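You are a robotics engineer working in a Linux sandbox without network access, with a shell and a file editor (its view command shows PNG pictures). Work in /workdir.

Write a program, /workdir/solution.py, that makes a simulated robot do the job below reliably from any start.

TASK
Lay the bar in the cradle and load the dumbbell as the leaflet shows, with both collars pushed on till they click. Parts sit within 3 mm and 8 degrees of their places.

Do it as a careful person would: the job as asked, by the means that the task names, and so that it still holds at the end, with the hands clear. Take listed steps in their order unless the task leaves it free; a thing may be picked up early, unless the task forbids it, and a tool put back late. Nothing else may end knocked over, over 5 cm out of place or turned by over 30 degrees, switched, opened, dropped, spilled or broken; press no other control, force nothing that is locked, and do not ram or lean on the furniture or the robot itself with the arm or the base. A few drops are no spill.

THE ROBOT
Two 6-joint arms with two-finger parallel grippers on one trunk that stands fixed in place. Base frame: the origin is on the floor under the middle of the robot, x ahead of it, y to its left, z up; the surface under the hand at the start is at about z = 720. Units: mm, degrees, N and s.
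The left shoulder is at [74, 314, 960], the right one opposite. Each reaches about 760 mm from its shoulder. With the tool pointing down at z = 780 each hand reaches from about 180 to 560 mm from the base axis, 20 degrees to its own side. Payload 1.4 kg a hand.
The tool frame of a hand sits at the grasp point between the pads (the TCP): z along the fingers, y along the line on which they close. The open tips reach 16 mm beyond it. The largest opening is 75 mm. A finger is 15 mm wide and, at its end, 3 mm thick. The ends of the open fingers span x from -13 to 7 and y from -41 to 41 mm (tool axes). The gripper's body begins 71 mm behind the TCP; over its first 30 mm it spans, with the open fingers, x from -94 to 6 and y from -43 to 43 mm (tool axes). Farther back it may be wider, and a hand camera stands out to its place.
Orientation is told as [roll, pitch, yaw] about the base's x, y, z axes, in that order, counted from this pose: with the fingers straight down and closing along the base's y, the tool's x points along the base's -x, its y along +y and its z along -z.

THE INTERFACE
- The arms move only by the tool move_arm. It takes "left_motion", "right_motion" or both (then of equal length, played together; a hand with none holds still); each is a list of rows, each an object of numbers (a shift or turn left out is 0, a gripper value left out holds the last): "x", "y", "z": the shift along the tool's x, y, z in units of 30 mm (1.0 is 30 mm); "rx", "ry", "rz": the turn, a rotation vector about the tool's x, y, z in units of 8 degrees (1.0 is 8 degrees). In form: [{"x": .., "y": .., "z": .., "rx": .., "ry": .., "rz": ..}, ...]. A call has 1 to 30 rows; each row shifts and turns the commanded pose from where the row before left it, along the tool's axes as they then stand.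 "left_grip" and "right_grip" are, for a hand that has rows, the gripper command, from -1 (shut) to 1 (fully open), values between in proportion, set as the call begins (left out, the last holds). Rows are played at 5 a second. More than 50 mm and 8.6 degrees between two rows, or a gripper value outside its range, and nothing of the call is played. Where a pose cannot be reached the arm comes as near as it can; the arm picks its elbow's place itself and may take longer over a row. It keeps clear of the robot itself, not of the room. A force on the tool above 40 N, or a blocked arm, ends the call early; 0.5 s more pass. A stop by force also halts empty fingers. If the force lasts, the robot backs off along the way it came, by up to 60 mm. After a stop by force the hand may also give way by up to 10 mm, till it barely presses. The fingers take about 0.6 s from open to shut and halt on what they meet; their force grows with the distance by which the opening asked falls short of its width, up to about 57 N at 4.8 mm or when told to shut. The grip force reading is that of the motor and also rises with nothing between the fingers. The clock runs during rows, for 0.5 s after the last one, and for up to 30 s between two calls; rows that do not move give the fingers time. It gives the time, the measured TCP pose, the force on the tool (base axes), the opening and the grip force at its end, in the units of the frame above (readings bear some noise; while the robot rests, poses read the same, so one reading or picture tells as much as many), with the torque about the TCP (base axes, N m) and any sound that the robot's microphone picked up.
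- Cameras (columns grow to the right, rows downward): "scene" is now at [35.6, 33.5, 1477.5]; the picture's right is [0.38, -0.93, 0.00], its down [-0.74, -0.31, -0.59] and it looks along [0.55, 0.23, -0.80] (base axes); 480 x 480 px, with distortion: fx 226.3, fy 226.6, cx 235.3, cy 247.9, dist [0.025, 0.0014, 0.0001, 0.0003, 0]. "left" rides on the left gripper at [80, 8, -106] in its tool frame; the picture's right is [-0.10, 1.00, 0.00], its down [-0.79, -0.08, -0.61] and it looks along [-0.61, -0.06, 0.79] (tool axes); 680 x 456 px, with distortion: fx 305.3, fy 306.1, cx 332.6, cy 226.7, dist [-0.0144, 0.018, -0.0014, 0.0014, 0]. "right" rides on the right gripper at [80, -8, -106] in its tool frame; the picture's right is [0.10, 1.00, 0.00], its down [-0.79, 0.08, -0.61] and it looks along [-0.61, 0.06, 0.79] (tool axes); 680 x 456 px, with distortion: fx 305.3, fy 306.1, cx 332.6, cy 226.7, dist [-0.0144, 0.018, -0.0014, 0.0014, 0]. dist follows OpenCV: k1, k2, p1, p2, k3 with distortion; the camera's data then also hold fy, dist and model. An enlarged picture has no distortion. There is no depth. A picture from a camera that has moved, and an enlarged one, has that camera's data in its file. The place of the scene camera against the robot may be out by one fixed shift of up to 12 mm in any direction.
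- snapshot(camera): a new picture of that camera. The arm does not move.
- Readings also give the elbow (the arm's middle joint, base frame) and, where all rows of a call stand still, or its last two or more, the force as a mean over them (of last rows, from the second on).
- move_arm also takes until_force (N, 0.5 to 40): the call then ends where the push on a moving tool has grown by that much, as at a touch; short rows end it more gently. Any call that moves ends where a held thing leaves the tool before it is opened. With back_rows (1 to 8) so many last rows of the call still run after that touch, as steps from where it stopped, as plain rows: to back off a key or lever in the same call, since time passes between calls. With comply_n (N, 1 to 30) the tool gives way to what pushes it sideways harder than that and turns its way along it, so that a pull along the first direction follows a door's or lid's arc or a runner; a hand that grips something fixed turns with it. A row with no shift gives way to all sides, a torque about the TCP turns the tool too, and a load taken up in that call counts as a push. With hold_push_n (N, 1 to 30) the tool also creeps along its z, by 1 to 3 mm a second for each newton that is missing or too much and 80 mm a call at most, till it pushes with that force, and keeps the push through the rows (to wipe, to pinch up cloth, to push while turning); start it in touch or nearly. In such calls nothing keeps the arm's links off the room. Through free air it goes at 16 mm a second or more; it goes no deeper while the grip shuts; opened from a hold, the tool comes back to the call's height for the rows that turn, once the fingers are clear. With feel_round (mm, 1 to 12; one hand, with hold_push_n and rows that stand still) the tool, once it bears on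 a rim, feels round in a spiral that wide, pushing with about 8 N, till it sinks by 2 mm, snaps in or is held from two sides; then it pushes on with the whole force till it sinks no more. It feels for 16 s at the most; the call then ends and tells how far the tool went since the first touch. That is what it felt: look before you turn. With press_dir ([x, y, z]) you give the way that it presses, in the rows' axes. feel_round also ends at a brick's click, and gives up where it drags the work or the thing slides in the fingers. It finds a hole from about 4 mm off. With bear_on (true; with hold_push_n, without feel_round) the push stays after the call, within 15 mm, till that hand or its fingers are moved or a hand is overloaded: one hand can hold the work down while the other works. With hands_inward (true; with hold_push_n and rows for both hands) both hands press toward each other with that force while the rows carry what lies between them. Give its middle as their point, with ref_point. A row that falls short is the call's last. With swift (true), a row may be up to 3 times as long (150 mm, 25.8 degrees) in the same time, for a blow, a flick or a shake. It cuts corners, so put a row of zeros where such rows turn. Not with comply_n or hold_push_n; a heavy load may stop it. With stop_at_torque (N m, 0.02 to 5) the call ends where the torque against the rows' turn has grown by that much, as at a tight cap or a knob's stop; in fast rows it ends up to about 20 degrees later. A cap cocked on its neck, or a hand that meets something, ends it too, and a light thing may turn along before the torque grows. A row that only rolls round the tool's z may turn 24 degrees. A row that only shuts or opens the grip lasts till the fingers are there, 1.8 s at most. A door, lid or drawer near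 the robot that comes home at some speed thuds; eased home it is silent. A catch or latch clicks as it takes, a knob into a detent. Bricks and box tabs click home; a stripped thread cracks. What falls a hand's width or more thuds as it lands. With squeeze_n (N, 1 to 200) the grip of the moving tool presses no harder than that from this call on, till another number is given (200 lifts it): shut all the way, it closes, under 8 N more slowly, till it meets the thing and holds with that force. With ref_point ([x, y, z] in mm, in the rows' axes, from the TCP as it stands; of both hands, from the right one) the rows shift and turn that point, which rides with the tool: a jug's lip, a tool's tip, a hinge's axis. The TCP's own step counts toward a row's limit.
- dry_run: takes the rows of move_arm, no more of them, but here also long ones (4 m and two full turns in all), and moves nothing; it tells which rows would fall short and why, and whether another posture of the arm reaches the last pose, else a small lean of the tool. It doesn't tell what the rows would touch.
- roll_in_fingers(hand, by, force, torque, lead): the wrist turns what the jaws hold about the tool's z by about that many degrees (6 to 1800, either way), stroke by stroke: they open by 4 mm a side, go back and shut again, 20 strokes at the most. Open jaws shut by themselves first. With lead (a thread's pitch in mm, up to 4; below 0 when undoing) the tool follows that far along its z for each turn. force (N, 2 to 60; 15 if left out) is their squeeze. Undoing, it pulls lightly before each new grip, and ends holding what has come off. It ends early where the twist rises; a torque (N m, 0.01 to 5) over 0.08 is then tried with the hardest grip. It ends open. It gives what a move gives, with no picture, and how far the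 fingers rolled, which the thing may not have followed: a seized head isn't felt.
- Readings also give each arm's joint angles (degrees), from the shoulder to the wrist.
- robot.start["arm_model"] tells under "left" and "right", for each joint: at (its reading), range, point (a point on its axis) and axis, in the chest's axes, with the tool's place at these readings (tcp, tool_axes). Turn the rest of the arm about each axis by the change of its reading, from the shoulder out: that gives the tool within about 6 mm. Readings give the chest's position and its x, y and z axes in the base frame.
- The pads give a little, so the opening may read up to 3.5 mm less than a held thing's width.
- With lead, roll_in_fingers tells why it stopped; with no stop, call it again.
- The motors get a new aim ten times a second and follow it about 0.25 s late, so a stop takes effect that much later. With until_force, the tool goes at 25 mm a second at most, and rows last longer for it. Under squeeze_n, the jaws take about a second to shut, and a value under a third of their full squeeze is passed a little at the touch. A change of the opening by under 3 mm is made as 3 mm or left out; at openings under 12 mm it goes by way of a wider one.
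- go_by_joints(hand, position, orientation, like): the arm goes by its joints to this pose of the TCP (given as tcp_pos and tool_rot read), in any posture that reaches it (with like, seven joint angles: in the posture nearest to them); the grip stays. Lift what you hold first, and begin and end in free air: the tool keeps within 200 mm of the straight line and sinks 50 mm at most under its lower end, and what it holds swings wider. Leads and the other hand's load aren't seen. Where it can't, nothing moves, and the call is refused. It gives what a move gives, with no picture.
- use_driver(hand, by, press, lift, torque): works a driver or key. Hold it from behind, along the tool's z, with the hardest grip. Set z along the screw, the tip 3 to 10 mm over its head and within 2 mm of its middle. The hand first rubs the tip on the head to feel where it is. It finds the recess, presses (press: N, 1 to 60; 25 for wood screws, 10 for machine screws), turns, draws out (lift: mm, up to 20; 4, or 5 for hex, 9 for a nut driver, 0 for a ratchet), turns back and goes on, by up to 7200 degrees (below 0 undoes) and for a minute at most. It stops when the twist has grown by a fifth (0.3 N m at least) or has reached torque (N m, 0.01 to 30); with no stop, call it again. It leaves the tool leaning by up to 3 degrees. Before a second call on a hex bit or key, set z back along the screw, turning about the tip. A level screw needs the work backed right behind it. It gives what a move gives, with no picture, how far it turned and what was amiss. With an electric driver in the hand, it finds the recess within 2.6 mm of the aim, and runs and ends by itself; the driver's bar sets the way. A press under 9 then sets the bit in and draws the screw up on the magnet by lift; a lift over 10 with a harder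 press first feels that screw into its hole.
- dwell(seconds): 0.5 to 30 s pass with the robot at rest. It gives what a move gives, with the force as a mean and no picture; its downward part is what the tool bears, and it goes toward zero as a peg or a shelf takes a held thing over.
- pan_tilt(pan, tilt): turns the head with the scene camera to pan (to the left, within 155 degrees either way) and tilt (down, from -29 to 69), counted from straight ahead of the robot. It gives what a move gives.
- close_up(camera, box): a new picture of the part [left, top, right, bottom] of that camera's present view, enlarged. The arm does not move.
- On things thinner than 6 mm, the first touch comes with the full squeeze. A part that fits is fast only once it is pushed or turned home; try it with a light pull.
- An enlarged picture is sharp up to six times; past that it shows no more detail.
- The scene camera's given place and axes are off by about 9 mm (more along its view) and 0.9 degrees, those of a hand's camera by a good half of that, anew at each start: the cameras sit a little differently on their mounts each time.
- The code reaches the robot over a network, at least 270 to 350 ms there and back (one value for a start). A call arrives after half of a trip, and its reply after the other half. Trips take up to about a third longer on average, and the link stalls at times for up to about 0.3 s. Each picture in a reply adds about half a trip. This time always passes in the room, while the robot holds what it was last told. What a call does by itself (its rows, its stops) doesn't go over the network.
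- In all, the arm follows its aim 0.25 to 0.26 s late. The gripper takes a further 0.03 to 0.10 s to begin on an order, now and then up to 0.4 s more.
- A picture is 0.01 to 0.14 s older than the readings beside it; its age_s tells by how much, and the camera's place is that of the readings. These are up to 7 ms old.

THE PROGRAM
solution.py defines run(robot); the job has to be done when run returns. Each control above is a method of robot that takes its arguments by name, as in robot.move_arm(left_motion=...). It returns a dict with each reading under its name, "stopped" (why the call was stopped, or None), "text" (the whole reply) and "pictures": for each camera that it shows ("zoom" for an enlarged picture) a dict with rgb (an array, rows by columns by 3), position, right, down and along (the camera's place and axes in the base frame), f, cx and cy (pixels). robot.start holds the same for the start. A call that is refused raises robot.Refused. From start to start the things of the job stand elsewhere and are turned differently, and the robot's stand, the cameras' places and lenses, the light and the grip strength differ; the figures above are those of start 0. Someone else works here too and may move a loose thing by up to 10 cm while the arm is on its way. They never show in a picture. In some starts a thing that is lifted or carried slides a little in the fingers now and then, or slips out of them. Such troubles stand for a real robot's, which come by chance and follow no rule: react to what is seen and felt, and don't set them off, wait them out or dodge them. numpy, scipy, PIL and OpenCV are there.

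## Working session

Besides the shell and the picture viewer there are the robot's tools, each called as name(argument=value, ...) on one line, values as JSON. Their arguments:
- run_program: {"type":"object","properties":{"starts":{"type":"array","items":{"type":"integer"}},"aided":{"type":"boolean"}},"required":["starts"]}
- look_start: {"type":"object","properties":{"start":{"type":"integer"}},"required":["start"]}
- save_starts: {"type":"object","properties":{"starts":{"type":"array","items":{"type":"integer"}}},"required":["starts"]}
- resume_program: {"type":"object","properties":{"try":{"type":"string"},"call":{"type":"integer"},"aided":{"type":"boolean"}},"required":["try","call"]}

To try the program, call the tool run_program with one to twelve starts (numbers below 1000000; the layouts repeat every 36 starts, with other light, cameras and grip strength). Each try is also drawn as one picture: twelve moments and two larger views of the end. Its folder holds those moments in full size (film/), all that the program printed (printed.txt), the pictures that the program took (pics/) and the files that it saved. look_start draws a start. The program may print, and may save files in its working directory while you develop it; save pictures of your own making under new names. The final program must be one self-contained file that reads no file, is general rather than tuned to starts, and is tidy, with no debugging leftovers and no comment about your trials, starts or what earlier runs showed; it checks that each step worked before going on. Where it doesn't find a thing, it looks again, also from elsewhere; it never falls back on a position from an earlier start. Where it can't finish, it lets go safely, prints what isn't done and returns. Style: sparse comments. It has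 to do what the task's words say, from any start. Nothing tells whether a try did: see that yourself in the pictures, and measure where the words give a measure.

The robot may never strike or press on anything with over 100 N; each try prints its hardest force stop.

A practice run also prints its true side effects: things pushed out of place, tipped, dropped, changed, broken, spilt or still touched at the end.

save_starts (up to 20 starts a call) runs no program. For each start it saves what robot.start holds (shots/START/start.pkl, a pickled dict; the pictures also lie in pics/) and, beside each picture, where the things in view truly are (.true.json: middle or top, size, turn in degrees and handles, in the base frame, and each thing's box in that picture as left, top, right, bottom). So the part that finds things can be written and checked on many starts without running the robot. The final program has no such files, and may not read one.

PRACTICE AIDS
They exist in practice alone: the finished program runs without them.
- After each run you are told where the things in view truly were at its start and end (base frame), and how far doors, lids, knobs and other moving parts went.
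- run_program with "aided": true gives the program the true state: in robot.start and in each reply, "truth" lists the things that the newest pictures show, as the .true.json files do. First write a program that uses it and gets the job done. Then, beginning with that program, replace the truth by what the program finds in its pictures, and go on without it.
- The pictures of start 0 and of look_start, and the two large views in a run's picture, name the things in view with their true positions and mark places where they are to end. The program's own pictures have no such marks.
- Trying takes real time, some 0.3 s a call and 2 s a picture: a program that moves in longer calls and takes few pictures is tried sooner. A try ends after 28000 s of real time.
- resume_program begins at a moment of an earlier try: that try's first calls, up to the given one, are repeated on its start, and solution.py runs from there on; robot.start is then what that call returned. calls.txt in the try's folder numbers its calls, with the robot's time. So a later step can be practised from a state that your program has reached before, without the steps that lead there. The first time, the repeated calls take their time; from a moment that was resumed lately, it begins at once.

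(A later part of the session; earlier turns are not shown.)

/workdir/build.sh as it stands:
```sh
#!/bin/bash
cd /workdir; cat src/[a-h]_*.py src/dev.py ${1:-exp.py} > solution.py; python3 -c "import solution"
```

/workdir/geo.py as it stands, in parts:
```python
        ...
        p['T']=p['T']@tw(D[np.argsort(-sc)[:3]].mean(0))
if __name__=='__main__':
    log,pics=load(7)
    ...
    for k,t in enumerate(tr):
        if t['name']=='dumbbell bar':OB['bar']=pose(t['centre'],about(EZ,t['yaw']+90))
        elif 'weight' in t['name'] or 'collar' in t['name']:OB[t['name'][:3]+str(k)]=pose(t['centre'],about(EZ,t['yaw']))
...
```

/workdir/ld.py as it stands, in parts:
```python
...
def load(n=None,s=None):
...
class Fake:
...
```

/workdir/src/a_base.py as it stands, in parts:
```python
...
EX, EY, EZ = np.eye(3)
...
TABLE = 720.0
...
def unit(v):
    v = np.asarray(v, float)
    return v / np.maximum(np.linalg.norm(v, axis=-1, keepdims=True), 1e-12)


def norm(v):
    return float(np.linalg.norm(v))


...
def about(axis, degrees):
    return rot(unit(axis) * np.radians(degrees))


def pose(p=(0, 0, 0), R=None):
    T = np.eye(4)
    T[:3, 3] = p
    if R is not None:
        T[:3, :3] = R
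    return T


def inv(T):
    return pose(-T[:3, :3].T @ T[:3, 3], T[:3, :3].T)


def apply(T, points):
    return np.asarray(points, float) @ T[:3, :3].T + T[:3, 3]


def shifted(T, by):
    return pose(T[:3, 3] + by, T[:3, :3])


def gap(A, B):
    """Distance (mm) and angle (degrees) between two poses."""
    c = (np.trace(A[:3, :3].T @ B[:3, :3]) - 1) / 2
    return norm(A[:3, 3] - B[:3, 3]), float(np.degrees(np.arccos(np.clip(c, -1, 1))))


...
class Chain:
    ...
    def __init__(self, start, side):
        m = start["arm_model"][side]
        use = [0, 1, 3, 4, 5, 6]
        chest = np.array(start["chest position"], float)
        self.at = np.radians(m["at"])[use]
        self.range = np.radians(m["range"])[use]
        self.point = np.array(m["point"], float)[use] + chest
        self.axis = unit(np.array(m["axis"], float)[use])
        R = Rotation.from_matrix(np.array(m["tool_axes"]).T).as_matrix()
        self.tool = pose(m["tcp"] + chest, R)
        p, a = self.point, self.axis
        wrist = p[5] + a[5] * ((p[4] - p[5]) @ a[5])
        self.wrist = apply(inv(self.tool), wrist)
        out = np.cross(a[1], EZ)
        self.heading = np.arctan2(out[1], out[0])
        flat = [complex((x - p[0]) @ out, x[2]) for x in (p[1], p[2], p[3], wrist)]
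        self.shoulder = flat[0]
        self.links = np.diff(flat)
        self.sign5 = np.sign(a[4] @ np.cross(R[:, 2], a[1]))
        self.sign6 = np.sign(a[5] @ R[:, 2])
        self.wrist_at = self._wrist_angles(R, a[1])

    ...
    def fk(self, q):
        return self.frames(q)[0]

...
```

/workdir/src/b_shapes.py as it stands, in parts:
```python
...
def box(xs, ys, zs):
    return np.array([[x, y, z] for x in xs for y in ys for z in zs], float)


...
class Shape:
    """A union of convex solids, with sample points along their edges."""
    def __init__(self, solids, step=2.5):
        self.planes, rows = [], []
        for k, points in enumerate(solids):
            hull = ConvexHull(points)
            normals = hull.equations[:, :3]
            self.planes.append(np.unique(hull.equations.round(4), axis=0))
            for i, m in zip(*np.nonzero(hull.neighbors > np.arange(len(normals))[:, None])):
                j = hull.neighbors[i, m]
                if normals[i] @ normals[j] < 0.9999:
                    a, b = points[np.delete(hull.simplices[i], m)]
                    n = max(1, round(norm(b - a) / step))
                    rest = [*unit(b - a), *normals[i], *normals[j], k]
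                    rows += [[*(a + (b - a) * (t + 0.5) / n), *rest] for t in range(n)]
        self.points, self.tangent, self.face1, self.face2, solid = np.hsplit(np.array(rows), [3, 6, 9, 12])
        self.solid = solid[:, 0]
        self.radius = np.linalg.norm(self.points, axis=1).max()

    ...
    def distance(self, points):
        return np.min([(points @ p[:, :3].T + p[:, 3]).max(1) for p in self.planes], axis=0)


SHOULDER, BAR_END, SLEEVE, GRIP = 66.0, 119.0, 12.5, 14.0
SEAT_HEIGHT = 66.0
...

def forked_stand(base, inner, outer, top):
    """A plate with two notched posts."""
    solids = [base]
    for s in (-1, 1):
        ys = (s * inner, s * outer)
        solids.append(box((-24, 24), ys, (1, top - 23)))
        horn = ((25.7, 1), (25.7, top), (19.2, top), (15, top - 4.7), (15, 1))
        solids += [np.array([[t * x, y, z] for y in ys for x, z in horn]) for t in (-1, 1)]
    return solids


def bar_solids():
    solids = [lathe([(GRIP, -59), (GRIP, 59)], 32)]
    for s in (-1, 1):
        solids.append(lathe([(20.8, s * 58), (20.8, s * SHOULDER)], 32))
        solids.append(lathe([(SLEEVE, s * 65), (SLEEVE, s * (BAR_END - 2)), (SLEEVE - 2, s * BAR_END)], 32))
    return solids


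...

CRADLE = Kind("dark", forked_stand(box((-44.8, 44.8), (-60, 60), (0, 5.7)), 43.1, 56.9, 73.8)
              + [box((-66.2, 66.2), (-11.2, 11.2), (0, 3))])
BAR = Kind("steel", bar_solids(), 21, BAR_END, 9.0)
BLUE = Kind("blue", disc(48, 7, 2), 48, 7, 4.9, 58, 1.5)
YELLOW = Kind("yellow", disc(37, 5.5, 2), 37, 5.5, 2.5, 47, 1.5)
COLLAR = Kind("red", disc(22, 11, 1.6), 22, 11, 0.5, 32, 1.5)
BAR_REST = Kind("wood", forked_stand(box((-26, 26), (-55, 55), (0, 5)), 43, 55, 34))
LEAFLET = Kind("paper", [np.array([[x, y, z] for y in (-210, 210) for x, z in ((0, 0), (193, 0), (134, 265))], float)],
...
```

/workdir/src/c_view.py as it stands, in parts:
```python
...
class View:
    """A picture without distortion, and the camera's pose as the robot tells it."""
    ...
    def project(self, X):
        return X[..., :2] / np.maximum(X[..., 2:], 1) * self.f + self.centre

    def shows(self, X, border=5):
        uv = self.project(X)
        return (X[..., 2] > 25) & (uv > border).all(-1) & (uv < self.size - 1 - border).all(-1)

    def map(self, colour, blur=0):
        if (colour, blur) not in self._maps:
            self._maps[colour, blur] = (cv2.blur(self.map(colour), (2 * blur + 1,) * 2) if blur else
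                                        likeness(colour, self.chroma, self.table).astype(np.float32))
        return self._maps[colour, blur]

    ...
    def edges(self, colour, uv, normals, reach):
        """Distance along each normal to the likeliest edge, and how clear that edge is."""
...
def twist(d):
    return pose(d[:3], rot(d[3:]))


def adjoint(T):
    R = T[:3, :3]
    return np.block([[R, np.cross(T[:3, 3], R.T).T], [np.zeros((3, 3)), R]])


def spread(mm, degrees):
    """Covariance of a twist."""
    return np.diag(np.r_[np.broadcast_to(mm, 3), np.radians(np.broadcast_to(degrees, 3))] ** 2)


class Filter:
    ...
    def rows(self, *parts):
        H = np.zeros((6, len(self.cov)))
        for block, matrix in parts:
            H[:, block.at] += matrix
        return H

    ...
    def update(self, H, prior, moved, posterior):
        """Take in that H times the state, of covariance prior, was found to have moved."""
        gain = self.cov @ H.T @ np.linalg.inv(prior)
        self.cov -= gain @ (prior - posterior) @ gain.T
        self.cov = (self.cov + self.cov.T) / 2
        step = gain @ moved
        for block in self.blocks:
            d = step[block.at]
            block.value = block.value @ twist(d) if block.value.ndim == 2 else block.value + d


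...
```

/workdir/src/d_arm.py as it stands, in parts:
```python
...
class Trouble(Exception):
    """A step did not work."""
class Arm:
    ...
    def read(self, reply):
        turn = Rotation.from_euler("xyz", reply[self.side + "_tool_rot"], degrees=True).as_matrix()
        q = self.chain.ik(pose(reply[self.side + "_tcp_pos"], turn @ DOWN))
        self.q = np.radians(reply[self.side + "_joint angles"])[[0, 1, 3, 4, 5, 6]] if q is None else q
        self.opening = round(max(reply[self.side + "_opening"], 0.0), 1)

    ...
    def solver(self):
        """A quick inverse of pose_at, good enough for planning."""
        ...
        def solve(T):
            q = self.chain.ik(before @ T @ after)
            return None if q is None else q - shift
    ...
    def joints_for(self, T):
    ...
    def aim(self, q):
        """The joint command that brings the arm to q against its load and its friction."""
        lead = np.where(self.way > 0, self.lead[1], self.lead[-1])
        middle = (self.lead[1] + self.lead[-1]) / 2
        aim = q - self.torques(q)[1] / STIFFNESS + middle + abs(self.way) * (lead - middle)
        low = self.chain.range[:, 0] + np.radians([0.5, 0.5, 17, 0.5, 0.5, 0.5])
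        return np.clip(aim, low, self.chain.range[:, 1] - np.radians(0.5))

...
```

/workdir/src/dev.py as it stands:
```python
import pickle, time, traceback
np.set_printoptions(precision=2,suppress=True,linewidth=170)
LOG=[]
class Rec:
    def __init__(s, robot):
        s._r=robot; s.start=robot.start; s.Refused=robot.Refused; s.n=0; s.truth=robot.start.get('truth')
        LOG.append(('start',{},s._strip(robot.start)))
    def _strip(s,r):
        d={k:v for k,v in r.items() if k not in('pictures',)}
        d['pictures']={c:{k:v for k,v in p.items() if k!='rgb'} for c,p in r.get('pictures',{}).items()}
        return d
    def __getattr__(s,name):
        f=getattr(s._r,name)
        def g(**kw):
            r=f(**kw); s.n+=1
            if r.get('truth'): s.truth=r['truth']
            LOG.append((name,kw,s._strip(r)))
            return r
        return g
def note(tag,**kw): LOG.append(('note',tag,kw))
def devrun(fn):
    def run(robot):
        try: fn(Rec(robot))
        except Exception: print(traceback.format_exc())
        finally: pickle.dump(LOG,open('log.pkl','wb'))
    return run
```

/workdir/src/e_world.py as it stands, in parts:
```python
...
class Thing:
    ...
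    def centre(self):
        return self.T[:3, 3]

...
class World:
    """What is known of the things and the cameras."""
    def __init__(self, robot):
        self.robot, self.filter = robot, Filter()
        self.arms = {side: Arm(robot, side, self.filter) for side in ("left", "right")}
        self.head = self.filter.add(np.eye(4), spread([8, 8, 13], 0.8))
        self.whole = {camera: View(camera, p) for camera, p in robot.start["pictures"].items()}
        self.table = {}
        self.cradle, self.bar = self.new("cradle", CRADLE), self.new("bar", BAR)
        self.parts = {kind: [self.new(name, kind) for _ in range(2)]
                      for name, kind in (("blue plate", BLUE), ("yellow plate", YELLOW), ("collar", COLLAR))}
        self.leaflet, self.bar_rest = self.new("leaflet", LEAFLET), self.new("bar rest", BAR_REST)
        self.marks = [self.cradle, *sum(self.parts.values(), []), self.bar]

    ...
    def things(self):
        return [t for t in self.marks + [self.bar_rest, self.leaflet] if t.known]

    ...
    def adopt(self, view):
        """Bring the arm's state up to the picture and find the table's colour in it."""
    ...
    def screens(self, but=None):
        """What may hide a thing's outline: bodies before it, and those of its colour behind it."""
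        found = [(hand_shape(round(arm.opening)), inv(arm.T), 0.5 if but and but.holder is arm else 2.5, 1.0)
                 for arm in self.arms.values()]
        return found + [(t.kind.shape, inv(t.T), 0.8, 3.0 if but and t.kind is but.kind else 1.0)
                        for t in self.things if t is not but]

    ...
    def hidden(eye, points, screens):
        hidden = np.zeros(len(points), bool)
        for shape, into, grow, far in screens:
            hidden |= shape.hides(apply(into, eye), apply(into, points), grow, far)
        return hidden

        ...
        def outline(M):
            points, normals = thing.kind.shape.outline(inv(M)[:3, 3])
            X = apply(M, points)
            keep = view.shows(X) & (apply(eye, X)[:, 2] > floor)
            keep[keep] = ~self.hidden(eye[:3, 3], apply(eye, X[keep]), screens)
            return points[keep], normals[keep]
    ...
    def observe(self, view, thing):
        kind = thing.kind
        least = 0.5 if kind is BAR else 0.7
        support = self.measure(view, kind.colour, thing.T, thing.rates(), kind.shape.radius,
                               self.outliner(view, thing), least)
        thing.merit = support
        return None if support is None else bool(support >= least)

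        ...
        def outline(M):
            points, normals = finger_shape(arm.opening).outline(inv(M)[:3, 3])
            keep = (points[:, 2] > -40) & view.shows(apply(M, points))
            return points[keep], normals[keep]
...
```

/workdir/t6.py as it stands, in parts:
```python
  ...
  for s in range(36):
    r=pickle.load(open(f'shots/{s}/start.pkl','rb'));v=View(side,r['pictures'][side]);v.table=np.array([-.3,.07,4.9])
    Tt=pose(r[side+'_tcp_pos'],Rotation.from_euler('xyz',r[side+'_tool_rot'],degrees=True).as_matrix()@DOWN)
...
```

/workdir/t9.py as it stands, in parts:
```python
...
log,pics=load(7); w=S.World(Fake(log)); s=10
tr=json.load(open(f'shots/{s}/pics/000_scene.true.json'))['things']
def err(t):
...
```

View /workdir/tmp/m.png

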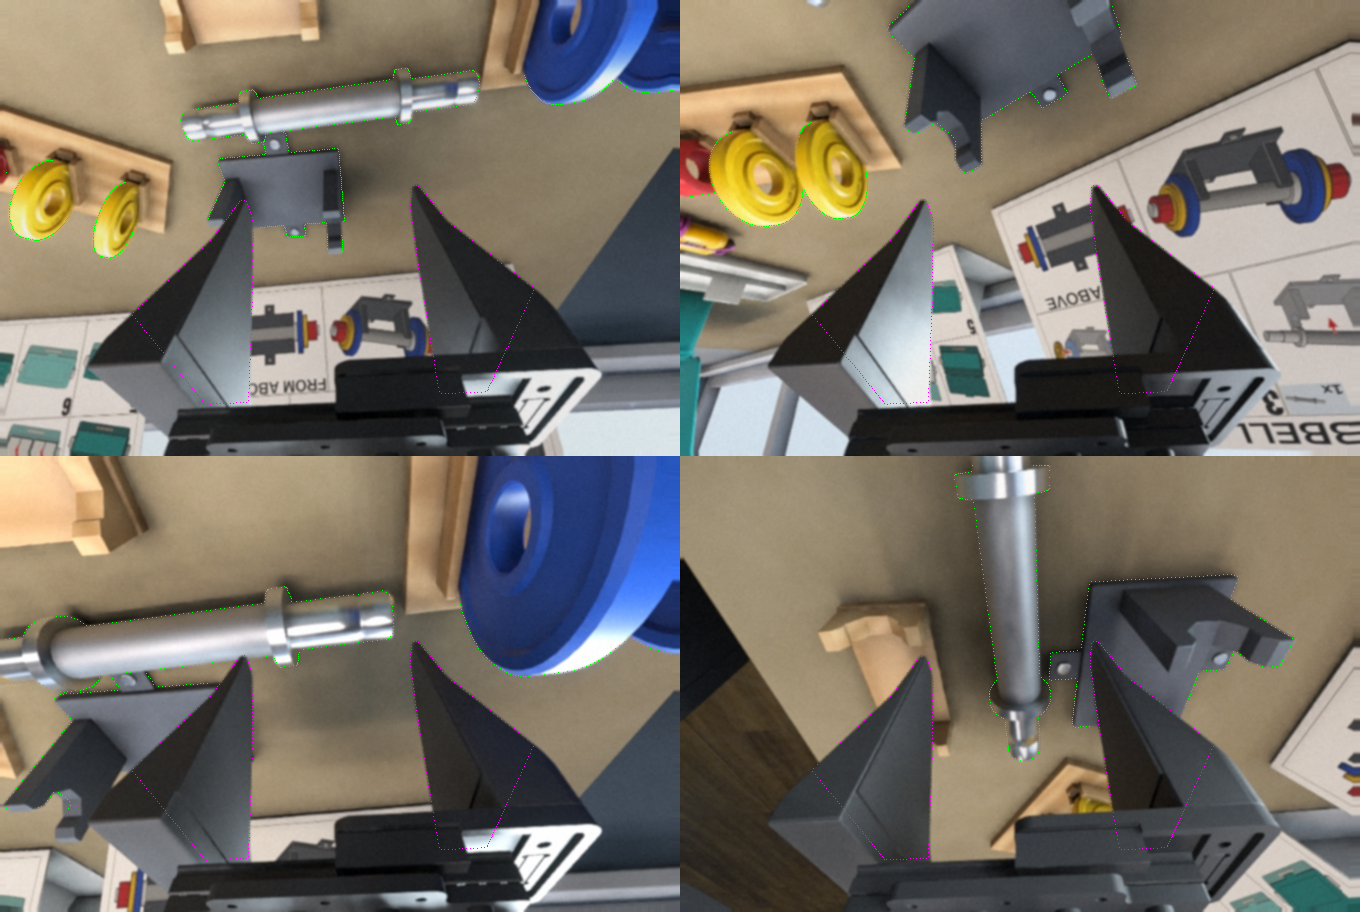

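```bash
cd /workdir && python3 - <<'E'
p='src/c_view.py'; s=open(p).read()
s=s.replace('''            block.value = block.value @ twist(d) if block.value.ndim == 2 else block.value + d
''','''            if block.value.ndim == 1:
                block.value = block.value + d
                continue
            block.value, carry = block.value @ twist(d), adjoint(inv(twist(d)))
            self.cov[block.at] = carry @ self.cov[block.at]
            self.cov[:, block.at] = self.cov[:, block.at] @ carry.T
''')
open(p,'w').write(s)
E
cat > src/f_plan.py <<'E'


# ---------------------------------------------------------------- planning

class Hold:
    """How a round thing lies in the hand: its centre and its axis in the tool frame."""

    def __init__(self, at, along, width=0.0, cost=0.0):
        self.at, self.along, self.width, self.cost = np.array(at, float), unit(along), width, cost

    def hand(self, centre, axis, roll):
        """The tool pose for the thing's centre and axis, rolled about the axis from fingers down."""
        def frame(first, down):
            side = unit(np.cross(first, down if abs(first @ down) < 0.95 else EX))
            return np.c_[first, side, np.cross(first, side)]
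        R = about(axis, roll) @ frame(axis, -EZ) @ frame(self.along, EZ).T
        return pose(centre - R @ self.at, R)


def holds(kind):
    if kind is BAR:
        alongs = [(pitch, about(EY, pitch) @ EX) for pitch in (0, 15, -15, 30, -30, 40)]
        return [Hold([-3, 0, 4] + s * along, along, 2 * GRIP, abs(pitch) / 8 + abs(s) / 2)
                for pitch, along in alongs for s in (0, -8, 8)]
    if kind is COLLAR:
        return [Hold([-4.5, 0, 9], about(EY, 35) @ -EX, 2 * kind.radius)]
    spots = [(-2, 40, 0), (12, 39, 2), (22, 35, 5)] if kind is BLUE else [(-2, 32, 0), (12, 31, 2), (23, 16, 5)]
    return [Hold([x, 0, z], EY, 2 * kind.half, cost) for x, z, cost in spots]


def seat(kind):
    """How far from the bar's middle a part's centre belongs."""
    order = [BLUE, YELLOW, COLLAR]
    return SHOULDER + sum(2 * k.half for k in order[:order.index(kind)]) + kind.half


class Planner:
    """Reach and clearance of one arm among the things as they now lie."""

    def __init__(self, world, arm):
        self.world, self.arm, self.solve = world, arm, arm.solver()
        self.bodies = [(t, inv(t.T), apply(t.T, t.kind.shape.few)) for t in world.things if t.holder is not arm]

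    def strain(self, *poses):
        """A cost that grows near the ends of the joints and of the reach."""
        worst = 0.0
        for q in map(self.solve, poses):
            margin = self.arm.chain.margin(q)
            if margin < 3:
                return np.inf
            worst = max(worst, max(0.0, 25 - margin) ** 2 / 25)
        return worst

    def clearance(self, T, opening, but=(), carried=None):
        """The least distance of the hand, and of what it carries, from the table and the things."""
        shapes = [(self.arm.shape(opening), T)]
        if carried:
            shapes.append((carried.kind.shape, T @ carried.block.value))
        # Behind the fingers, the hand stays over the low clutter that is not modelled.
        body = shapes[0][0].few[shapes[0][0].few[:, 2] < -60]
        least = apply(T, body)[:, 2].min() - TABLE - 30
        for shape, at in shapes:
            points = apply(at, shape.few)
            least = min(least, points[:, 2].min() - TABLE + 3)
            for thing, into, others in self.bodies:
                if thing not in but:
                    near = apply(into, points)
                    near = near[np.linalg.norm(near, axis=1) < thing.kind.shape.radius + 45]
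                    if len(near):
                        least = min(least, thing.kind.shape.distance(near).min(),
                                    shape.distance(apply(inv(at), others)).min())
        return least

    def placements(self, kind, hold, end):
        """Costs, axis signs and rolls with which a thing so held can go to its place, best first."""
        cradle = self.world.cradle.T
        middle, axis = apply(cradle, SEAT_HEIGHT * EZ), cradle[:3, 1]
        if kind is BAR:
            centres = [middle, middle + 45 * EZ]
        else:
            centres = [middle + axis * end * y for y in (seat(kind) - 5, BAR_END + kind.half + 25)]
        found = []
        for sign in (-end,) if kind is COLLAR else (1, -1):
            for roll in range(-60, 61, 5):
                poses = [hold.hand(centre, sign * axis, roll) for centre in centres]
                lean = -sign * roll
                cost = self.strain(*poses) + ((lean - (30 if kind in (BLUE, YELLOW) else 5)) / 20) ** 2
                if cost < np.inf and apply(poses[0], self.arm.shape(hold.width).few)[:, 2].min() > TABLE + 40:
                    found.append((cost, sign, roll))
        return sorted(found)

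    def grasp(self, thing, end):
        """The best cost, hold, axis sign and roll for taking a thing to an end of the bar."""
        options = []
        for hold in holds(thing.kind):
            ways = self.placements(thing.kind, hold, end)
            for sign in (1, -1) if ways else ():
                for roll in range(-75, 76, 5):
                    T = hold.hand(thing.centre, sign * thing.axis, roll)
                    cost = self.strain(T, shifted(T, 45 * EZ), T @ pose(-50 * EZ))
                    cost += hold.cost + ways[0][0] + (roll / (30 if thing.kind in (BLUE, YELLOW) else 15)) ** 2
                    options.append((cost, hold, sign, roll, T))
        best = (np.inf, None, 0, 0)
        for cost, hold, sign, roll, T in sorted(options, key=lambda o: o[0]):
            if cost >= best[0]:
                break
            room = min(self.clearance(T @ pose(-back * EZ), hold.width + 14, [thing]) for back in (0, 25, 50))
            cost += max(0.0, 9 - room) ** 2 / 3
            if room > 0.5 and cost < best[0]:
                best = (cost, hold, sign, roll)
        return best

    def route(self, goal):
        """Joint angles, one set a row, of a free way to a pose."""
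        arm = self.arm
        ends = [(arm.T, arm.q), (goal, arm.joints_for(goal))]
        rooms = [self.clearance(T, arm.opening, carried=arm.held) for T, _ in ends]

        def raised(T, q, height):
            inward = unit((arm.chain.point[0] - T[:3, 3]) * [1, 1, 0])
            for back in (0, 15, 30, 60):
                over = self.solve(shifted(T, max(0, height - T[2, 3]) * EZ + back * inward))
                if arm.chain.margin(over) > 3:
                    return over
            return q

        best = (-np.inf, None)
        for height in range(int(min(T[2, 3] for T, _ in ends)), 1030, 25):
            stops = [arm.q, raised(*ends[0], height), raised(*ends[1], height), ends[1][1]]
            path = []
            for a, b in zip(stops, stops[1:]):
                n = int(max(gap(arm.chain.fk(a), arm.chain.fk(b))[0] / 22, abs(b - a).max() / 0.085) + 0.9)
                path += [a + (b - a) * (k + 1) / n for k in range(n)]
            spare = 0.0
            for T in map(arm.pose_at, path):
                wanted = min(22, *(room - 3 + 0.2 * gap(T, E)[0] for room, (E, _) in zip(rooms, ends)))
                spare = min(spare, self.clearance(T, arm.opening, carried=arm.held) - wanted)
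                if spare < best[0]:
                    break
            if spare > best[0] + 1:
                best = (spare, path or stops[-1:])
            if spare > -3:
                break
        if best[0] < -18:
            raise Trouble(f"there is no free way for the {arm.side} arm")
        return best[1]
E
python3 - <<'E'
p='/workdir/src/b_shapes.py'; s=open(p).read()
s=s.replace('''        self.radius = np''','''        self.few = np.random.default_rng(0).permutation(self.points)[:500]
        self.radius = np''')
open(p,'w').write(s)
p='/workdir/src/a_base.py'; s=open(p).read()
s=s.replace('''        self.point = np''','''        self.range[2, 0] += np.radians(16.5)  # keeps the elbow off full stretch
        self.point = np''')
open(p,'w').write(s)
p='/workdir/src/d_arm.py'; s=open(p).read()
s=s.replace('''        low = self.chain.range[:, 0] + np.radians([0.5, 0.5, 17, 0.5, 0.5, 0.5])
        return np.clip(aim, low, self.chain.range[:, 1] - np.radians(0.5))''','''        return np.clip(aim, *(self.chain.range + np.radians([0.5, -0.5])).T)''')
open(p,'w').write(s)
E
cat > t10.py <<'E'
import sys,time; from ld import *; import solution as S
def truthworld(s):
    st=pickle.load(open(f'shots/{s}/start.pkl','rb')); r=Fake([(0,0,st)]); w=S.World(r)
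    tr=json.load(open(f'shots/{s}/pics/000_scene.true.json'))['things']
    Z=w.filter.rows(); C=S.spread(1,1)
    def put(t,x,yaw,z=None): t.put(S.pose([*x['centre'][:2],z or x['centre'][2]],S.about(S.EZ,yaw)),C,Z)
    for k,n in ((S.BLUE,'blue weight'),(S.YELLOW,'yellow weight'),(S.COLLAR,'red collar')):
        for t,x in zip(w.parts[k],sorted([x for x in tr if n in x['name']],key=lambda x:-x['centre'][1])): put(t,x,x['yaw'])
    x=[x for x in tr if x['name']=='dumbbell bar'][0]; put(w.bar,x,x['yaw']+90)
    x=[x for x in tr if x['name']=='bar rest'][0]; put(w.bar_rest,x,x['yaw']+90,720)
    c=np.round((np.array(x['centre'][:2])-[0,40])/50)*50+[170,40]
    c={24:(620,140),33:(570,240),35:(620,90)}.get(s,c)
    put(w.cradle,{'centre':c},0,720)
    return w
if __name__=='__main__':
  for s in range(36):
    w=truthworld(s); t0=time.time(); P={k[0]:S.Planner(w,a) for k,a in w.arms.items()}
    if s==0: print(np.degrees(w.arms['left'].chain.range))
    B,Y,C=[w.parts[k] for k in (S.BLUE,S.YELLOW,S.COLLAR)]
    out=[]
    for a,t,e in (('l',w.bar,0),('l',B[1],-1),('l',B[0],1),('l',Y[0],1),('r',Y[0],1),('r',Y[1],-1),('l',C[0],1),('r',C[1],-1)):
        t.known=True
        p=S.Planner(w,P[a].arm); c,h,sg,ro=p.grasp(t,e); t.known=False
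        out.append(f'{c:4.1f}/{-sg*ro:3d}/{p.placements(t.kind,h,e)[0][2]:3d}' if h else '     -      ')
    print(s,w.cradle.centre[:2],' '.join(out),round(time.time()-t0,1))
E
./build.sh; python3 t10.py
```

```text
[[-148.   173. ]
 [ -88.   118. ]
 [  18.5  175. ]
 [ -88.    88. ]
 [   2.   178. ]
 [-118.   118. ]]
0 [520. 240.]  0.0/  0/  5  0.0/  0/-30  0.0/  5/-30  0.1/-10/-30      -        1.7/-10/-55 16.7/  0/  0  0.4/  0/-15 1.1
1 [570. 140.]  4.3/  5/-10  0.1/ 10/-30  0.1/  5/-30  0.1/-10/-30      -        0.2/  0/-40  1.6/  0/  5  0.2/  0/-15 1.1
2 [620. 190.]  5.2/-10/-15  0.1/  5/-35  0.0/  5/-30  0.2/-15/-30      -        2.8/-10/-60  6.0/  0/ 15  2.2/  0/-35 1.0
3 [570. 140.]  3.8/  0/ -5  0.0/  5/-30  0.0/  5/-30 24.7/-60/-30      -        0.3/ -5/-40  3.6/ -5/  5  0.2/  0/-15 1.0
4 [620. 190.]  1.3/-10/-20  0.1/  5/-35  0.0/  5/-30  0.7/-25/-30      -        2.9/-15/-60  6.0/  0/ 15  2.4/  5/-35 1.0
5 [470.  90.]  2.8/ 10/ -5  0.0/  0/-30  0.0/  0/-30  0.2/-10/-30      -        0.0/  0/-30  0.0/  0/  5  6.4/-20/ -5 1.1
6 [520. 140.]  1.9/  0/ -5  0.0/  0/-30  0.0/  0/-30  0.4/-20/-30      -        0.0/ -5/-30  1.8/  0/  0  0.0/  0/ -5 1.1
7 [470. 140.]  9.3/ 20/ -5  0.0/  0/-30  0.0/  0/-30  0.0/  0/-30      -        0.0/  0/-30  2.3/  0/ -5  0.0/  0/ -5 1.4
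8 [520. 240.] 13.3/-10/ -5  0.0/  5/-30  0.1/ 10/-30  0.0/  0/-30      -        1.8/-15/-55 16.7/  0/  0  0.8/  5/-15 1.7
9 [520.  90.]  1.9/ 20/-10  0.0/  0/-30  0.0/  0/-30  0.1/-10/-30      -        0.0/  0/-30  0.0/  0/  5  0.0/  0/ -5 1.0
10 [520.  40.]  0.2/  0/-15  0.2/  0/-40  0.0/  0/-30  1.4/-35/-30  6.8/-10/-60  0.0/ -5/-30  1.2/ -5/  5  0.0/  0/ -5 1.0
11 [470.  90.]  0.0/  0/ -5  0.0/  0/-30  0.0/  0/-30  0.0/  0/-30      -        0.0/  0/-30  0.0/  0/  5  0.0/  0/ -5 1.1
12 [570. 140.]  0.2/  0/-15  0.0/  0/-30  0.0/  0/-30  0.4/-20/-30      -        0.4/-10/-40  1.4/  0/  5  0.2/  0/-15 1.0
13 [570. 190.]  0.1/  0/-10  0.1/ 10/-30  0.1/ 10/-30  0.2/-15/-30      -        1.4/-20/-50  6.5/  0/  5  0.6/  0/-20 1.0
14 [470.  40.]  0.1/  0/-10  0.0/  0/-30  0.0/  0/-30  1.4/-35/-30  1.6/  0/-55  0.0/  0/-30  0.0/  0/  5  2.2/-10/ -5 1.1
15 [570. 190.]  0.4/  5/-10  0.0/  5/-30  0.1/ 10/-30  0.2/-15/-30      -        1.0/  0/-50  6.5/  0/  5  0.6/  0/-20 1.0
16 [470.  90.]  0.0/  0/ -5  0.0/  0/-30  0.0/  0/-30  0.2/-15/-30      -        0.0/  0/-30  0.0/  0/  5  0.0/  0/ -5 1.1
17 [470. 140.]      -        0.0/  0/-30  0.0/  0/-30  0.4/-20/-30      -        0.0/  0/-30  2.3/  0/ -5  0.0/  0/ -5 2.4
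18 [470.  40.]  6.5/ 10/ -5  0.0/  5/-30  0.0/  0/-30  0.4/-20/-30  1.6/  0/-55  0.0/  0/-30  0.0/  0/  5  1.8/-10/ -5 1.2
19 [470. 140.] 22.4/ 10/ -5  0.0/  0/-30  0.0/  0/-30  0.2/-15/-30      -        0.0/  0/-30  2.3/  0/ -5  5.3/-15/ -5 2.3
20 [470. 190.] 13.4/ 20/ -5  0.0/  0/-30  0.0/  0/-30  0.0/  0/-30      -        0.0/  0/-30  8.1/  0/-10  1.2/ -5/ -5 2.1
21 [570.  90.]  1.9/  0/-10  0.3/  5/-40  0.0/  5/-30  3.4/-55/-30      -        0.1/-10/-30  0.0/  0/  5  2.1/  5/-10 0.9
22 [520. 190.]  2.9/-10/  5  0.0/  0/-30  0.0/  0/-30  0.0/  0/-30      -        0.2/  0/-40  7.6/  0/  0  4.0/-10/-10 1.1
23 [520.  90.] 17.2/  5/ -5  0.0/  0/-30  0.0/  5/-30  2.8/-50/-30      -        0.0/ -5/-30  0.0/  0/  5  4.4/ -5/ -5 1.9
24 [620. 140.]      -        0.4/ 10/-40  0.1/ 10/-30  0.4/-20/-30      -        1.1/ -5/-50  1.4/  0/ 15  1.0/  0/-25 1.9
25 [520. 240.]  0.0/  0/  5  0.0/  0/-30  0.0/  0/-30  0.0/ -5/-30      -        1.6/ -5/-55 16.7/  0/  0  0.4/  0/-15 1.1
26 [570. 240.]  0.1/ -5/  5  0.0/  5/-30  0.0/  5/-30  0.2/-15/-30      -        7.9/-25/-60 16.7/  0/ 10  3.5/ 10/-30 1.0
27 [520.  90.]  0.1/  0/-10  0.0/  5/-30  0.0/  0/-30  0.4/-15/-30      -        0.0/  0/-30  0.0/  0/  5  0.0/  0/ -5 1.0
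28 [520. 190.]  1.9/  0/ -5  0.0/  0/-30  0.0/  0/-30  0.1/-10/-30      -        0.3/ -5/-40  7.6/  0/  0  0.9/ -5/-10 1.1
29 [620.  40.]      -        2.4/ 10/-60  0.1/ 10/-30  2.2/-45/-30      -        0.1/  0/-35  0.2/  0/ 15  0.2/  0/-15 1.7
30 [570. 140.]  0.2/  0/-15  0.1/ 10/-30  0.0/  5/-30  0.2/-15/-30      -        0.2/  0/-40  1.4/  0/  5  0.2/  0/-15 1.0
31 [470. 190.] 21.6/-10/ -5  0.0/  0/-30  0.0/  0/-30  0.2/-15/-30      -        0.0/  0/-30  8.1/  0/-10  0.0/  0/ -5 2.2
32 [520.  90.]  0.1/  0/-10  0.0/  5/-30  0.0/  5/-30  0.7/-25/-30      -        0.0/  0/-30  0.0/  0/  5  0.0/  0/ -5 1.0
33 [570. 240.]  0.0/  0/  5  0.0/  5/-30  0.1/ 10/-30  0.0/ -5/-30      -        7.2/  0/-60 16.1/  0/ 10  1.6/  0/-30 1.0
34 [570. 190.]  2.5/-10/-10  0.0/  0/-30  0.0/  0/-30  0.2/-15/-30      -        1.7/-25/-50  6.5/  0/  5  0.6/  0/-20 1.1
35 [620.  90.]      -        1.1/ 10/-50  0.1/ 10/-30  1.8/-40/-30      -        0.3/ -5/-40  0.2/  0/ 15  0.6/  0/-20 1.6
```

```bash
cd /workdir && cat > t11.py <<'E'
from t10 import *
for s in (17,24,29,35,19,31,23):
    w=truthworld(s); p=S.Planner(w,w.arms['left']); t=w.bar
    res=[]
    for h in S.holds(S.BAR):
        ways=p.placements(S.BAR,h,0)
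        for sg in (1,-1):
            for ro in range(-60,61,10):
                T=h.hand(t.centre,sg*t.axis,ro); c=p.strain(T,S.shifted(T,45*S.EZ),T@S.pose(-50*S.EZ))
                if c<1e9 and ways:
                    res.append((round(p.clearance(T,42,[t]),1),round(c,1),h.at,h.along,sg,ro,T))
    res.sort(key=lambda r:-r[0]); print(s,len(res))
    for r in res[:2]:
        print('  ',r[:-1],[(o.name,round(p.clearance(r[-1],42,[x for x in w.things if x is not o]),1)) for o in (w.cradle,w.bar_rest,w.bar)])
E
python3 t11.py; python3 - <<'E'
import cv2,numpy as np
a=cv2.imread('/workdir/runs/007_start10/pics/055_left.png')[110:310,110:330]
b=cv2.imread('/workdir/runs/007_start10/pics/049_left.png')[0:200,0:220]
c=cv2.imread('/workdir/runs/007_start10/pics/004_zoom.png')
cv2.imwrite('/workdir/tmp/m.png',np.hstack([cv2.resize(np.hstack([a,b]),None,fx=2.4,fy=2.4),c]))
E
```

```text
17 198
   (np.float64(-1.8), 0.0, array([-3.,  0.,  4.]), array([ 0.87,  0.  , -0.5 ]), 1, 20) [('cradle', np.float64(2.0)), ('bar rest', np.float64(-1.8)), ('bar', np.float64(2.0))]
   (np.float64(-1.9), 0.0, array([-3.,  0.,  4.]), array([1., 0., 0.]), 1, 20) [('cradle', np.float64(4.6)), ('bar rest', np.float64(-1.9)), ('bar', np.float64(4.6))]
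24 150
   (np.float64(-0.9), 13.6, array([-10.73,   0.  ,   6.07]), array([ 0.97,  0.  , -0.26]), -1, -40) [('cradle', np.float64(2.5)), ('bar rest', np.float64(-0.9)), ('bar', np.float64(2.5))]
   (np.float64(-1.5), 0.0, array([-9.93,  0.  ,  8.  ]), array([ 0.87,  0.  , -0.5 ]), -1, -40) [('cradle', np.float64(1.9)), ('bar rest', np.float64(-1.5)), ('bar', np.float64(1.9))]
29 110
   (np.float64(-1.5), 0.0, array([5., 0., 4.]), array([1., 0., 0.]), -1, -40) [('cradle', np.float64(-0.5)), ('bar rest', np.float64(-1.5)), ('bar', np.float64(-0.5))]
   (np.float64(-1.5), 0.0, array([5., 0., 4.]), array([1., 0., 0.]), -1, -30) [('cradle', np.float64(1.7)), ('bar rest', np.float64(-1.5)), ('bar', np.float64(1.7))]
35 121
   (np.float64(-1.2), 0.0, array([-3.,  0.,  4.]), array([1., 0., 0.]), 1, -30) [('cradle', np.float64(1.7)), ('bar rest', np.float64(-1.2)), ('bar', np.float64(1.7))]
   (np.float64(-1.6), 0.0, array([-3.,  0.,  4.]), array([ 0.87,  0.  , -0.5 ]), 1, -30) [('cradle', np.float64(-0.4)), ('bar rest', np.float64(-1.6)), ('bar', np.float64(-0.4))]
19 274
   (np.float64(2.4), 6.3, array([-9.13,  0.  ,  9.14]), array([ 0.77,  0.  , -0.64]), 1, -10) [('cradle', np.float64(4.8)), ('bar rest', np.float64(2.4)), ('bar', np.float64(4.8))]
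   (np.float64(2.0), 6.7, array([-9.93,  0.  ,  8.  ]), array([ 0.87,  0.  , -0.5 ]), 1, -20) [('cradle', np.float64(2.0)), ('bar rest', np.float64(2.0)), ('bar', np.float64(2.0))]
31 264
   (np.float64(2.3), 0.3, array([-10.73,   0.  ,   6.07]), array([ 0.97,  0.  , -0.26]), 1, 20) [('cradle', np.float64(3.1)), ('bar rest', np.float64(2.3)), ('bar', np.float64(3.1))]
   (np.float64(2.0), 0.0, array([-9.93,  0.  ,  8.  ]), array([ 0.87,  0.  , -0.5 ]), 1, 10) [('cradle', np.float64(5.1)), ('bar rest', np.float64(2.0)), ('bar', np.float64(5.1))]
23 240
   (np.float64(4.0), 0.0, array([-9.13,  0.  ,  9.14]), array([ 0.77,  0.  , -0.64]), 1, -10) [('cradle', np.float64(8.8)), ('bar rest', np.float64(4.0)), ('bar', np.float64(7.3))]
   (np.float64(3.6), 0.0, array([-9.13,  0.  ,  9.14]), array([ 0.77,  0.  , -0.64]), 1, 0) [('cradle', np.float64(8.2)), ('bar rest', np.float64(3.6)), ('bar', np.float64(7.2))]
```

View /workdir/tmp/m.png

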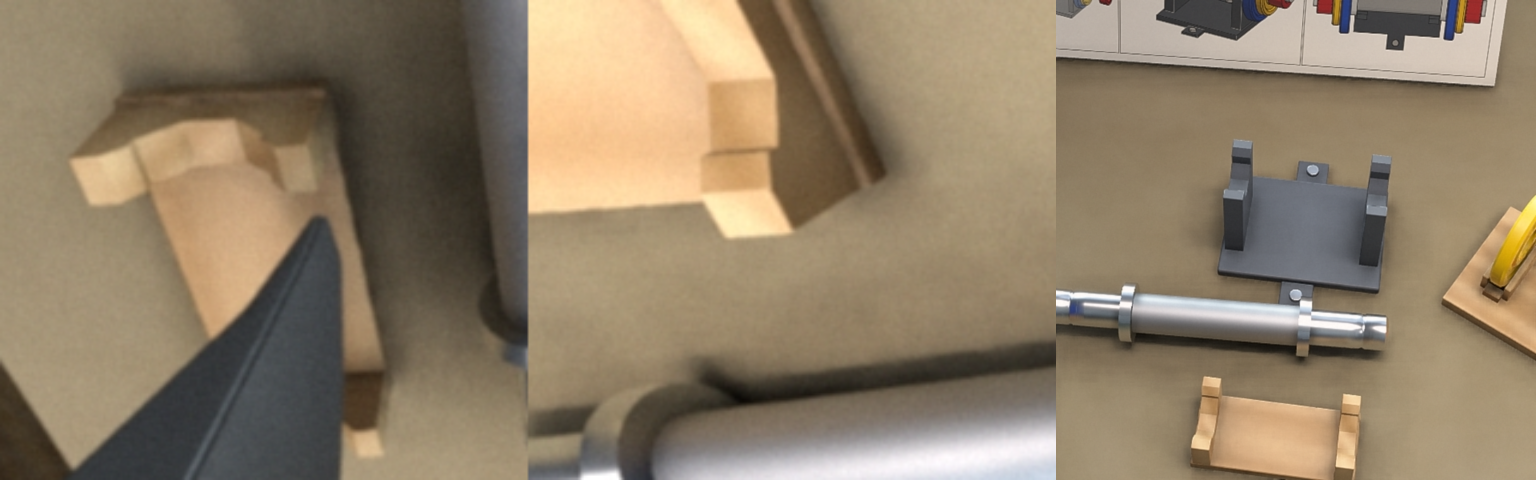

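```bash
cd /workdir && cat > t12.py <<'E'
import io,contextlib
with contextlib.redirect_stdout(io.StringIO()):
    exec(open('t9.py').read())
views=[]
for p in pics:
    if p['camera']=='left' and any(k in p['file'] for k in ('015_','043_','049_','055_','056_','065_','077_','044_','050_','036_')):
        for a in w.arms.values(): a.read(p['reading'])
        v=w.adopt(S.View('left',p)); [w.observe(v,t) for t in w.marks]
        views.append((v,w.eye(v),w.screens()))
def mk(x):
    X,Y,a,bw,bl,bh,yi,yo,pw,top,nw=x
    sol=[S.box((-bw,bw),(-bl,bl),(0,bh))]
    for s in(-1,1):
        ys=(s*yi,s*yo)
        for t in(-1,1):
            for prof in (((pw,1),(pw,top),(nw,top),(nw-1.5,top-9),(nw-1.5,1)),((nw,1),(nw-1,top-9),(5,17.5),(5,1)),((6,1),(6,17.5),(-1,17.5),(-1,1))):
                sol.append(np.array([[t*u,y,z] for y in ys for u,z in prof]))
    return S.Shape(sol,2),S.pose([X,Y,720],S.about(S.EZ,a))
def cost(x,out=None):
    sh,T=mk(x); c=[]
    for v,eye,scr in views:
        M=S.inv(eye)@T; p,n=sh.outline(S.inv(M)[:3,3]); k=v.shows(S.apply(M,p)); p,n=p[k],n[k]
        if len(p)<10: continue
        k=~w.hidden(eye[:3,3],S.apply(T,p),scr); p,n=p[k],n[k]
        if len(p)<10: continue
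        o,cl=v.edges('steel',v.project(S.apply(M,p)),S.unit((n@M[:3,:3].T)[:,:2]),8)
        c.append(np.log1p((o/1.0)**2))
    return np.concatenate(c).mean()
c=S.apply(w.cradle.T,[-170,0,0])
x=np.array([c[0],c[1],np.degrees(np.arctan2(w.cradle.T[1,0],w.cradle.T[0,0])),26,55,4,42,52,24,34,14.5]); best=cost(x)
for st in (2,1,1,.5,.5,.25):
    for i in range(len(x)):
        for d in (st,-st):
            y=x.copy(); y[i]+=d; cc=cost(y)
            if cc<best: best,x=cc,y
    print(x,best)
E
python3 t12.py
```

```text
[359.58  44.86   0.95  26.    55.     6.    42.    52.    26.    34.    14.5 ] 1.0791036962010578
[359.58  44.86   0.95  26.    55.     6.    42.    52.    26.    34.    15.5 ] 1.0670484629503618
[359.58  44.86   0.95  26.    55.     6.    42.    52.    26.    34.    15.5 ] 1.0670484629503618
[359.08  45.36   0.95  26.    54.5    6.    41.5   52.5   26.    34.    16.  ] 0.9858481510200667
[359.08  45.36   0.95  26.    55.     6.    41.    52.5   26.    34.    16.  ] 0.9748334136059171
[359.33  45.11   0.95  26.    55.     6.25  41.25  52.5   25.75  34.    16.  ] 0.8825908635800248
```

```bash
cd /workdir && python3 - <<'E'
p='src/b_shapes.py'; s=open(p).read()
a=s.index('def forked_stand'); b=s.index('def bar_solids')
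s=s[:a]+'''def forked_stand(base, inner, outer, top, mouth, notch):
    """A plate with two notched posts."""
    solids = [base]
    for s in (-1, 1):
        ys = (s * inner, s * outer)
        solids.append(box((-24, 24), ys, (1, notch)))
        horn = ((25.8, 1), (25.8, top), (mouth, top), (15, top - 4.7), (15, 1))
        solids += [np.array([[t * x, y, z] for y in ys for x, z in horn]) for t in (-1, 1)]
    return solids


'''+s[b:]
s=s.replace('43.1, 56.9, 73.8)','43.1, 56.9, 73.8, 19.2, 51)').replace('(0, 5)), 43, 55, 34))','(0, 6)), 41.2, 52.8, 34, 16, 18))')
open(p,'w').write(s)
p='src/e_world.py'; s=open(p).read()
s=s.replace('[]), self.bar]','[]), self.bar, self.bar_rest]').replace('self.marks + [self.bar_rest, self.leaflet]','self.marks + [self.leaflet]')
s=s.replace('least = 0.5 if kind is BAR else 0.7','least = 0.5 if kind in (BAR, BAR_REST) else 0.7')
open(p,'w').write(s)
p='src/f_plan.py'; s=open(p).read()
s=s.replace('for s in (0, -8, 8)]','for s in range(-24, 25, 8)]')
s=s.replace('''        return [Hold([-4.5, 0, 9], about(EY, 35) @ -EX, 2 * kind.radius)]''','''        return [Hold([-4.5, 0, 9], about(EY, 35) @ -EX, 2 * kind.radius, 2), Hold([-2, 0, 8], EX, 2 * kind.radius)]''')
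s=s.replace('''            centres = [middle, middle + 45 * EZ]
''','''            centres = [middle, middle + 45 * EZ]
            fingers = apply(inv(cradle) @ hold.hand(middle, axis, 0), self.arm.shape(hold.width).few)
            if CRADLE.shape.distance(fingers).min() < 3:
                return []
''')
s=s.replace('hold.width + 14, [thing])','hold.width + 10, [thing])').replace('if room > 0.5 and','if room > -2 and')
open(p,'w').write(s)
E
sed -i "s/out.append(f'{c:4.1f}.*/out.append((f'{c:4.1f}' + (f' {h.at.round()} {h.along} {ro}' if t.kind is S.BAR else f' {h.at[0]:.0f}')) if h else '     -      ')/; s/('r',Y\[0\],1),//; s/if s==0: print.*/pass/" t10.py; ./build.sh; python3 t10.py
```

```text
0 [520. 240.]  0.0 [-3.  0.  4.] [1. 0. 0.] 0  0.0 -2  0.0 -2  0.1 -2  1.7 -2  0.0 -2  2.4 -4 1.3
1 [570. 140.]  2.3 [-3.  0.  4.] [ 0.97  0.   -0.26] 5  0.1 -2  0.1 -2  0.1 -2  0.2 -2  0.0 -2  2.2 -4 1.2
2 [620. 190.]  4.9 [-3.  0.  4.] [ 0.87  0.   -0.5 ] -10  0.1 -2  0.0 -2  0.2 -2  2.8 -2  0.2 -2  4.2 -4 1.2
3 [570. 140.]  3.8 [-3.  0.  4.] [ 0.87  0.   -0.5 ] 0  0.0 -2  0.0 -2 24.7 23  0.3 -2  0.0 -2  2.2 -4 1.1
4 [620. 190.]  1.1 [-3.  0.  4.] [1. 0. 0.] -10  0.1 -2  0.0 -2  0.7 -2  2.9 -2  0.2 -2  4.4 -4 1.2
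5 [470.  90.]  2.8 [-3.  0.  4.] [ 0.97  0.   -0.26] 0  0.0 -2  0.0 -2  0.2 -2  0.0 -2  1.9 -2  8.4 -4 1.3
6 [520. 140.]  1.9 [-3.  0.  4.] [ 0.97  0.   -0.26] 0  0.0 -2  0.0 -2  0.4 -2  0.0 -2  0.0 -2  2.0 -4 1.2
7 [470. 140.]  6.4 [-3.  0.  4.] [1. 0. 0.] 20  0.0 -2  0.0 -2  0.0 -2  0.0 -2  0.0 -2  2.0 -4 1.4
8 [520. 240.] 11.4 [-3.  0.  4.] [1. 0. 0.] 25  0.0 -2  0.1 -2  0.0 -2  1.8 -2  0.4 -2  2.8 -4 1.8
9 [520.  90.]  1.4 [-3.  0.  4.] [1. 0. 0.] -15  0.0 -2  0.0 -2  0.1 -2  0.0 -2  1.4 -2  2.0 -4 1.2
10 [520.  40.]  0.2 [-3.  0.  4.] [1. 0. 0.] 0  0.2 -2  0.0 -2  1.4 -2  0.0 -2  3.2 -4  2.0 -4 1.1
11 [470.  90.]  0.0 [-3.  0.  4.] [1. 0. 0.] 0  0.0 -2  0.0 -2  0.0 -2  0.0 -2  1.9 -2  2.0 -4 1.2
12 [570. 140.]  0.2 [-3.  0.  4.] [1. 0. 0.] 0  0.0 -2  0.0 -2  0.4 -2  0.4 -2  0.0 -2  2.2 -4 1.2
13 [570. 190.]  0.1 [-3.  0.  4.] [1. 0. 0.] 0  0.1 -2  0.1 -2  0.2 -2  1.4 -2  0.1 -2  2.6 -4 1.2
14 [470.  40.]  0.1 [-3.  0.  4.] [1. 0. 0.] 0  0.0 -2  0.0 -2  1.4 -2  0.0 -2  2.0 -4  4.2 -4 1.2
15 [570. 190.]  0.4 [-3.  0.  4.] [1. 0. 0.] 5  0.0 -2  0.1 -2  0.2 -2  1.0 -2  0.1 -2  2.6 -4 1.1
16 [470.  90.]  0.0 [-3.  0.  4.] [1. 0. 0.] 0  0.0 -2  0.0 -2  0.2 -2  0.0 -2  1.9 -2  2.0 -4 1.2
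17 [470. 140.] 24.4 [-26.   0.  10.] [ 0.97  0.   -0.26] 10  0.0 -2  0.0 -2  0.4 -2  0.0 -2  0.0 -2  2.0 -4 2.6
18 [470.  40.]  4.3 [-3.  0.  4.] [ 0.97  0.   -0.26] -10  0.0 -2  0.0 -2  0.4 -2  0.0 -2  2.0 -4  3.8 -4 1.1
19 [470. 140.]  8.7 [13.  0.  4.] [1. 0. 0.] 0  0.0 -2  0.0 -2  0.2 -2  0.0 -2  0.0 -2  7.3 -4 1.6
20 [470. 190.]  8.0 [-3.  0.  4.] [1. 0. 0.] 20  0.0 -2  0.0 -2  0.0 -2  0.0 -2  0.0 -2  3.2 -4 1.5
21 [570.  90.]  1.9 [-3.  0.  4.] [ 0.97  0.   -0.26] 0  0.3 -2  0.0 -2  3.4 -2  0.1 -2  1.0 -2  4.1 -4 1.0
22 [520. 190.]  2.7 [-3.  0.  4.] [1. 0. 0.] 15  0.0 -2  0.0 -2  0.0 -2  0.2 -2  0.0 -2  6.0 -4 1.2
23 [520.  90.] 15.6 [13.  0.  4.] [1. 0. 0.] 0  0.0 -2  0.0 -2  2.8 -2  0.0 -2  1.5 -2  6.4 -4 1.9
24 [620. 140.] 18.4 [20.  0. -2.] [ 0.97  0.   -0.26] -20  0.4 -2  0.1 -2  0.4 -2  1.1 -2  0.7 -2  3.0 -4 1.9
25 [520. 240.]  0.0 [-3.  0.  4.] [1. 0. 0.] 0  0.0 -2  0.0 -2  0.0 -2  1.6 -2  0.0 -2  2.4 -4 1.1
26 [570. 240.]  0.0 [-3.  0.  4.] [1. 0. 0.] 0  0.0 -2  0.0 -2  0.2 -2  7.9 -2  0.0 -2  5.5 -4 1.0
27 [520.  90.]  0.1 [-3.  0.  4.] [1. 0. 0.] 0  0.0 -2  0.0 -2  0.4 -2  0.0 -2  1.4 -2  2.0 -4 1.0
28 [520. 190.]  0.7 [-3.  0.  4.] [1. 0. 0.] 10  0.0 -2  0.0 -2  0.1 -2  0.3 -2  0.0 -2  2.9 -4 1.1
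29 [620.  40.] 17.5 [13.  0.  4.] [1. 0. 0.] -20  2.4 -2  0.1 -2  2.2 -2  0.1 -2  2.2 -4  2.2 -4 1.5
30 [570. 140.]  0.2 [-3.  0.  4.] [1. 0. 0.] 0  0.1 -2  0.0 -2  0.2 -2  0.2 -2  0.0 -2  2.2 -4 1.1
31 [470. 190.] 10.1 [-3.  0.  4.] [1. 0. 0.] 10  0.0 -2  0.0 -2  0.2 -2  0.0 -2  0.0 -2  2.0 -4 1.7
32 [520.  90.]  0.1 [-3.  0.  4.] [1. 0. 0.] 0  0.0 -2  0.0 -2  0.7 -2  0.0 -2  1.4 -2  2.0 -4 1.1
33 [570. 240.]  0.0 [-3.  0.  4.] [1. 0. 0.] 0  0.0 -2  0.1 -2  0.0 -2  7.2 -2  0.5 -2  3.6 -4 1.1
34 [570. 190.]  2.1 [-3.  0.  4.] [1. 0. 0.] -10  0.0 -2  0.0 -2  0.2 -2  1.7 -2  0.0 -2  2.6 -4 1.1
35 [620.  90.] 24.6 [20.  0. -2.] [ 0.97  0.   -0.26] 10  1.1 -2  0.1 -2  1.8 -2  0.3 -2  1.2 -2  2.6 -4 1.9
```

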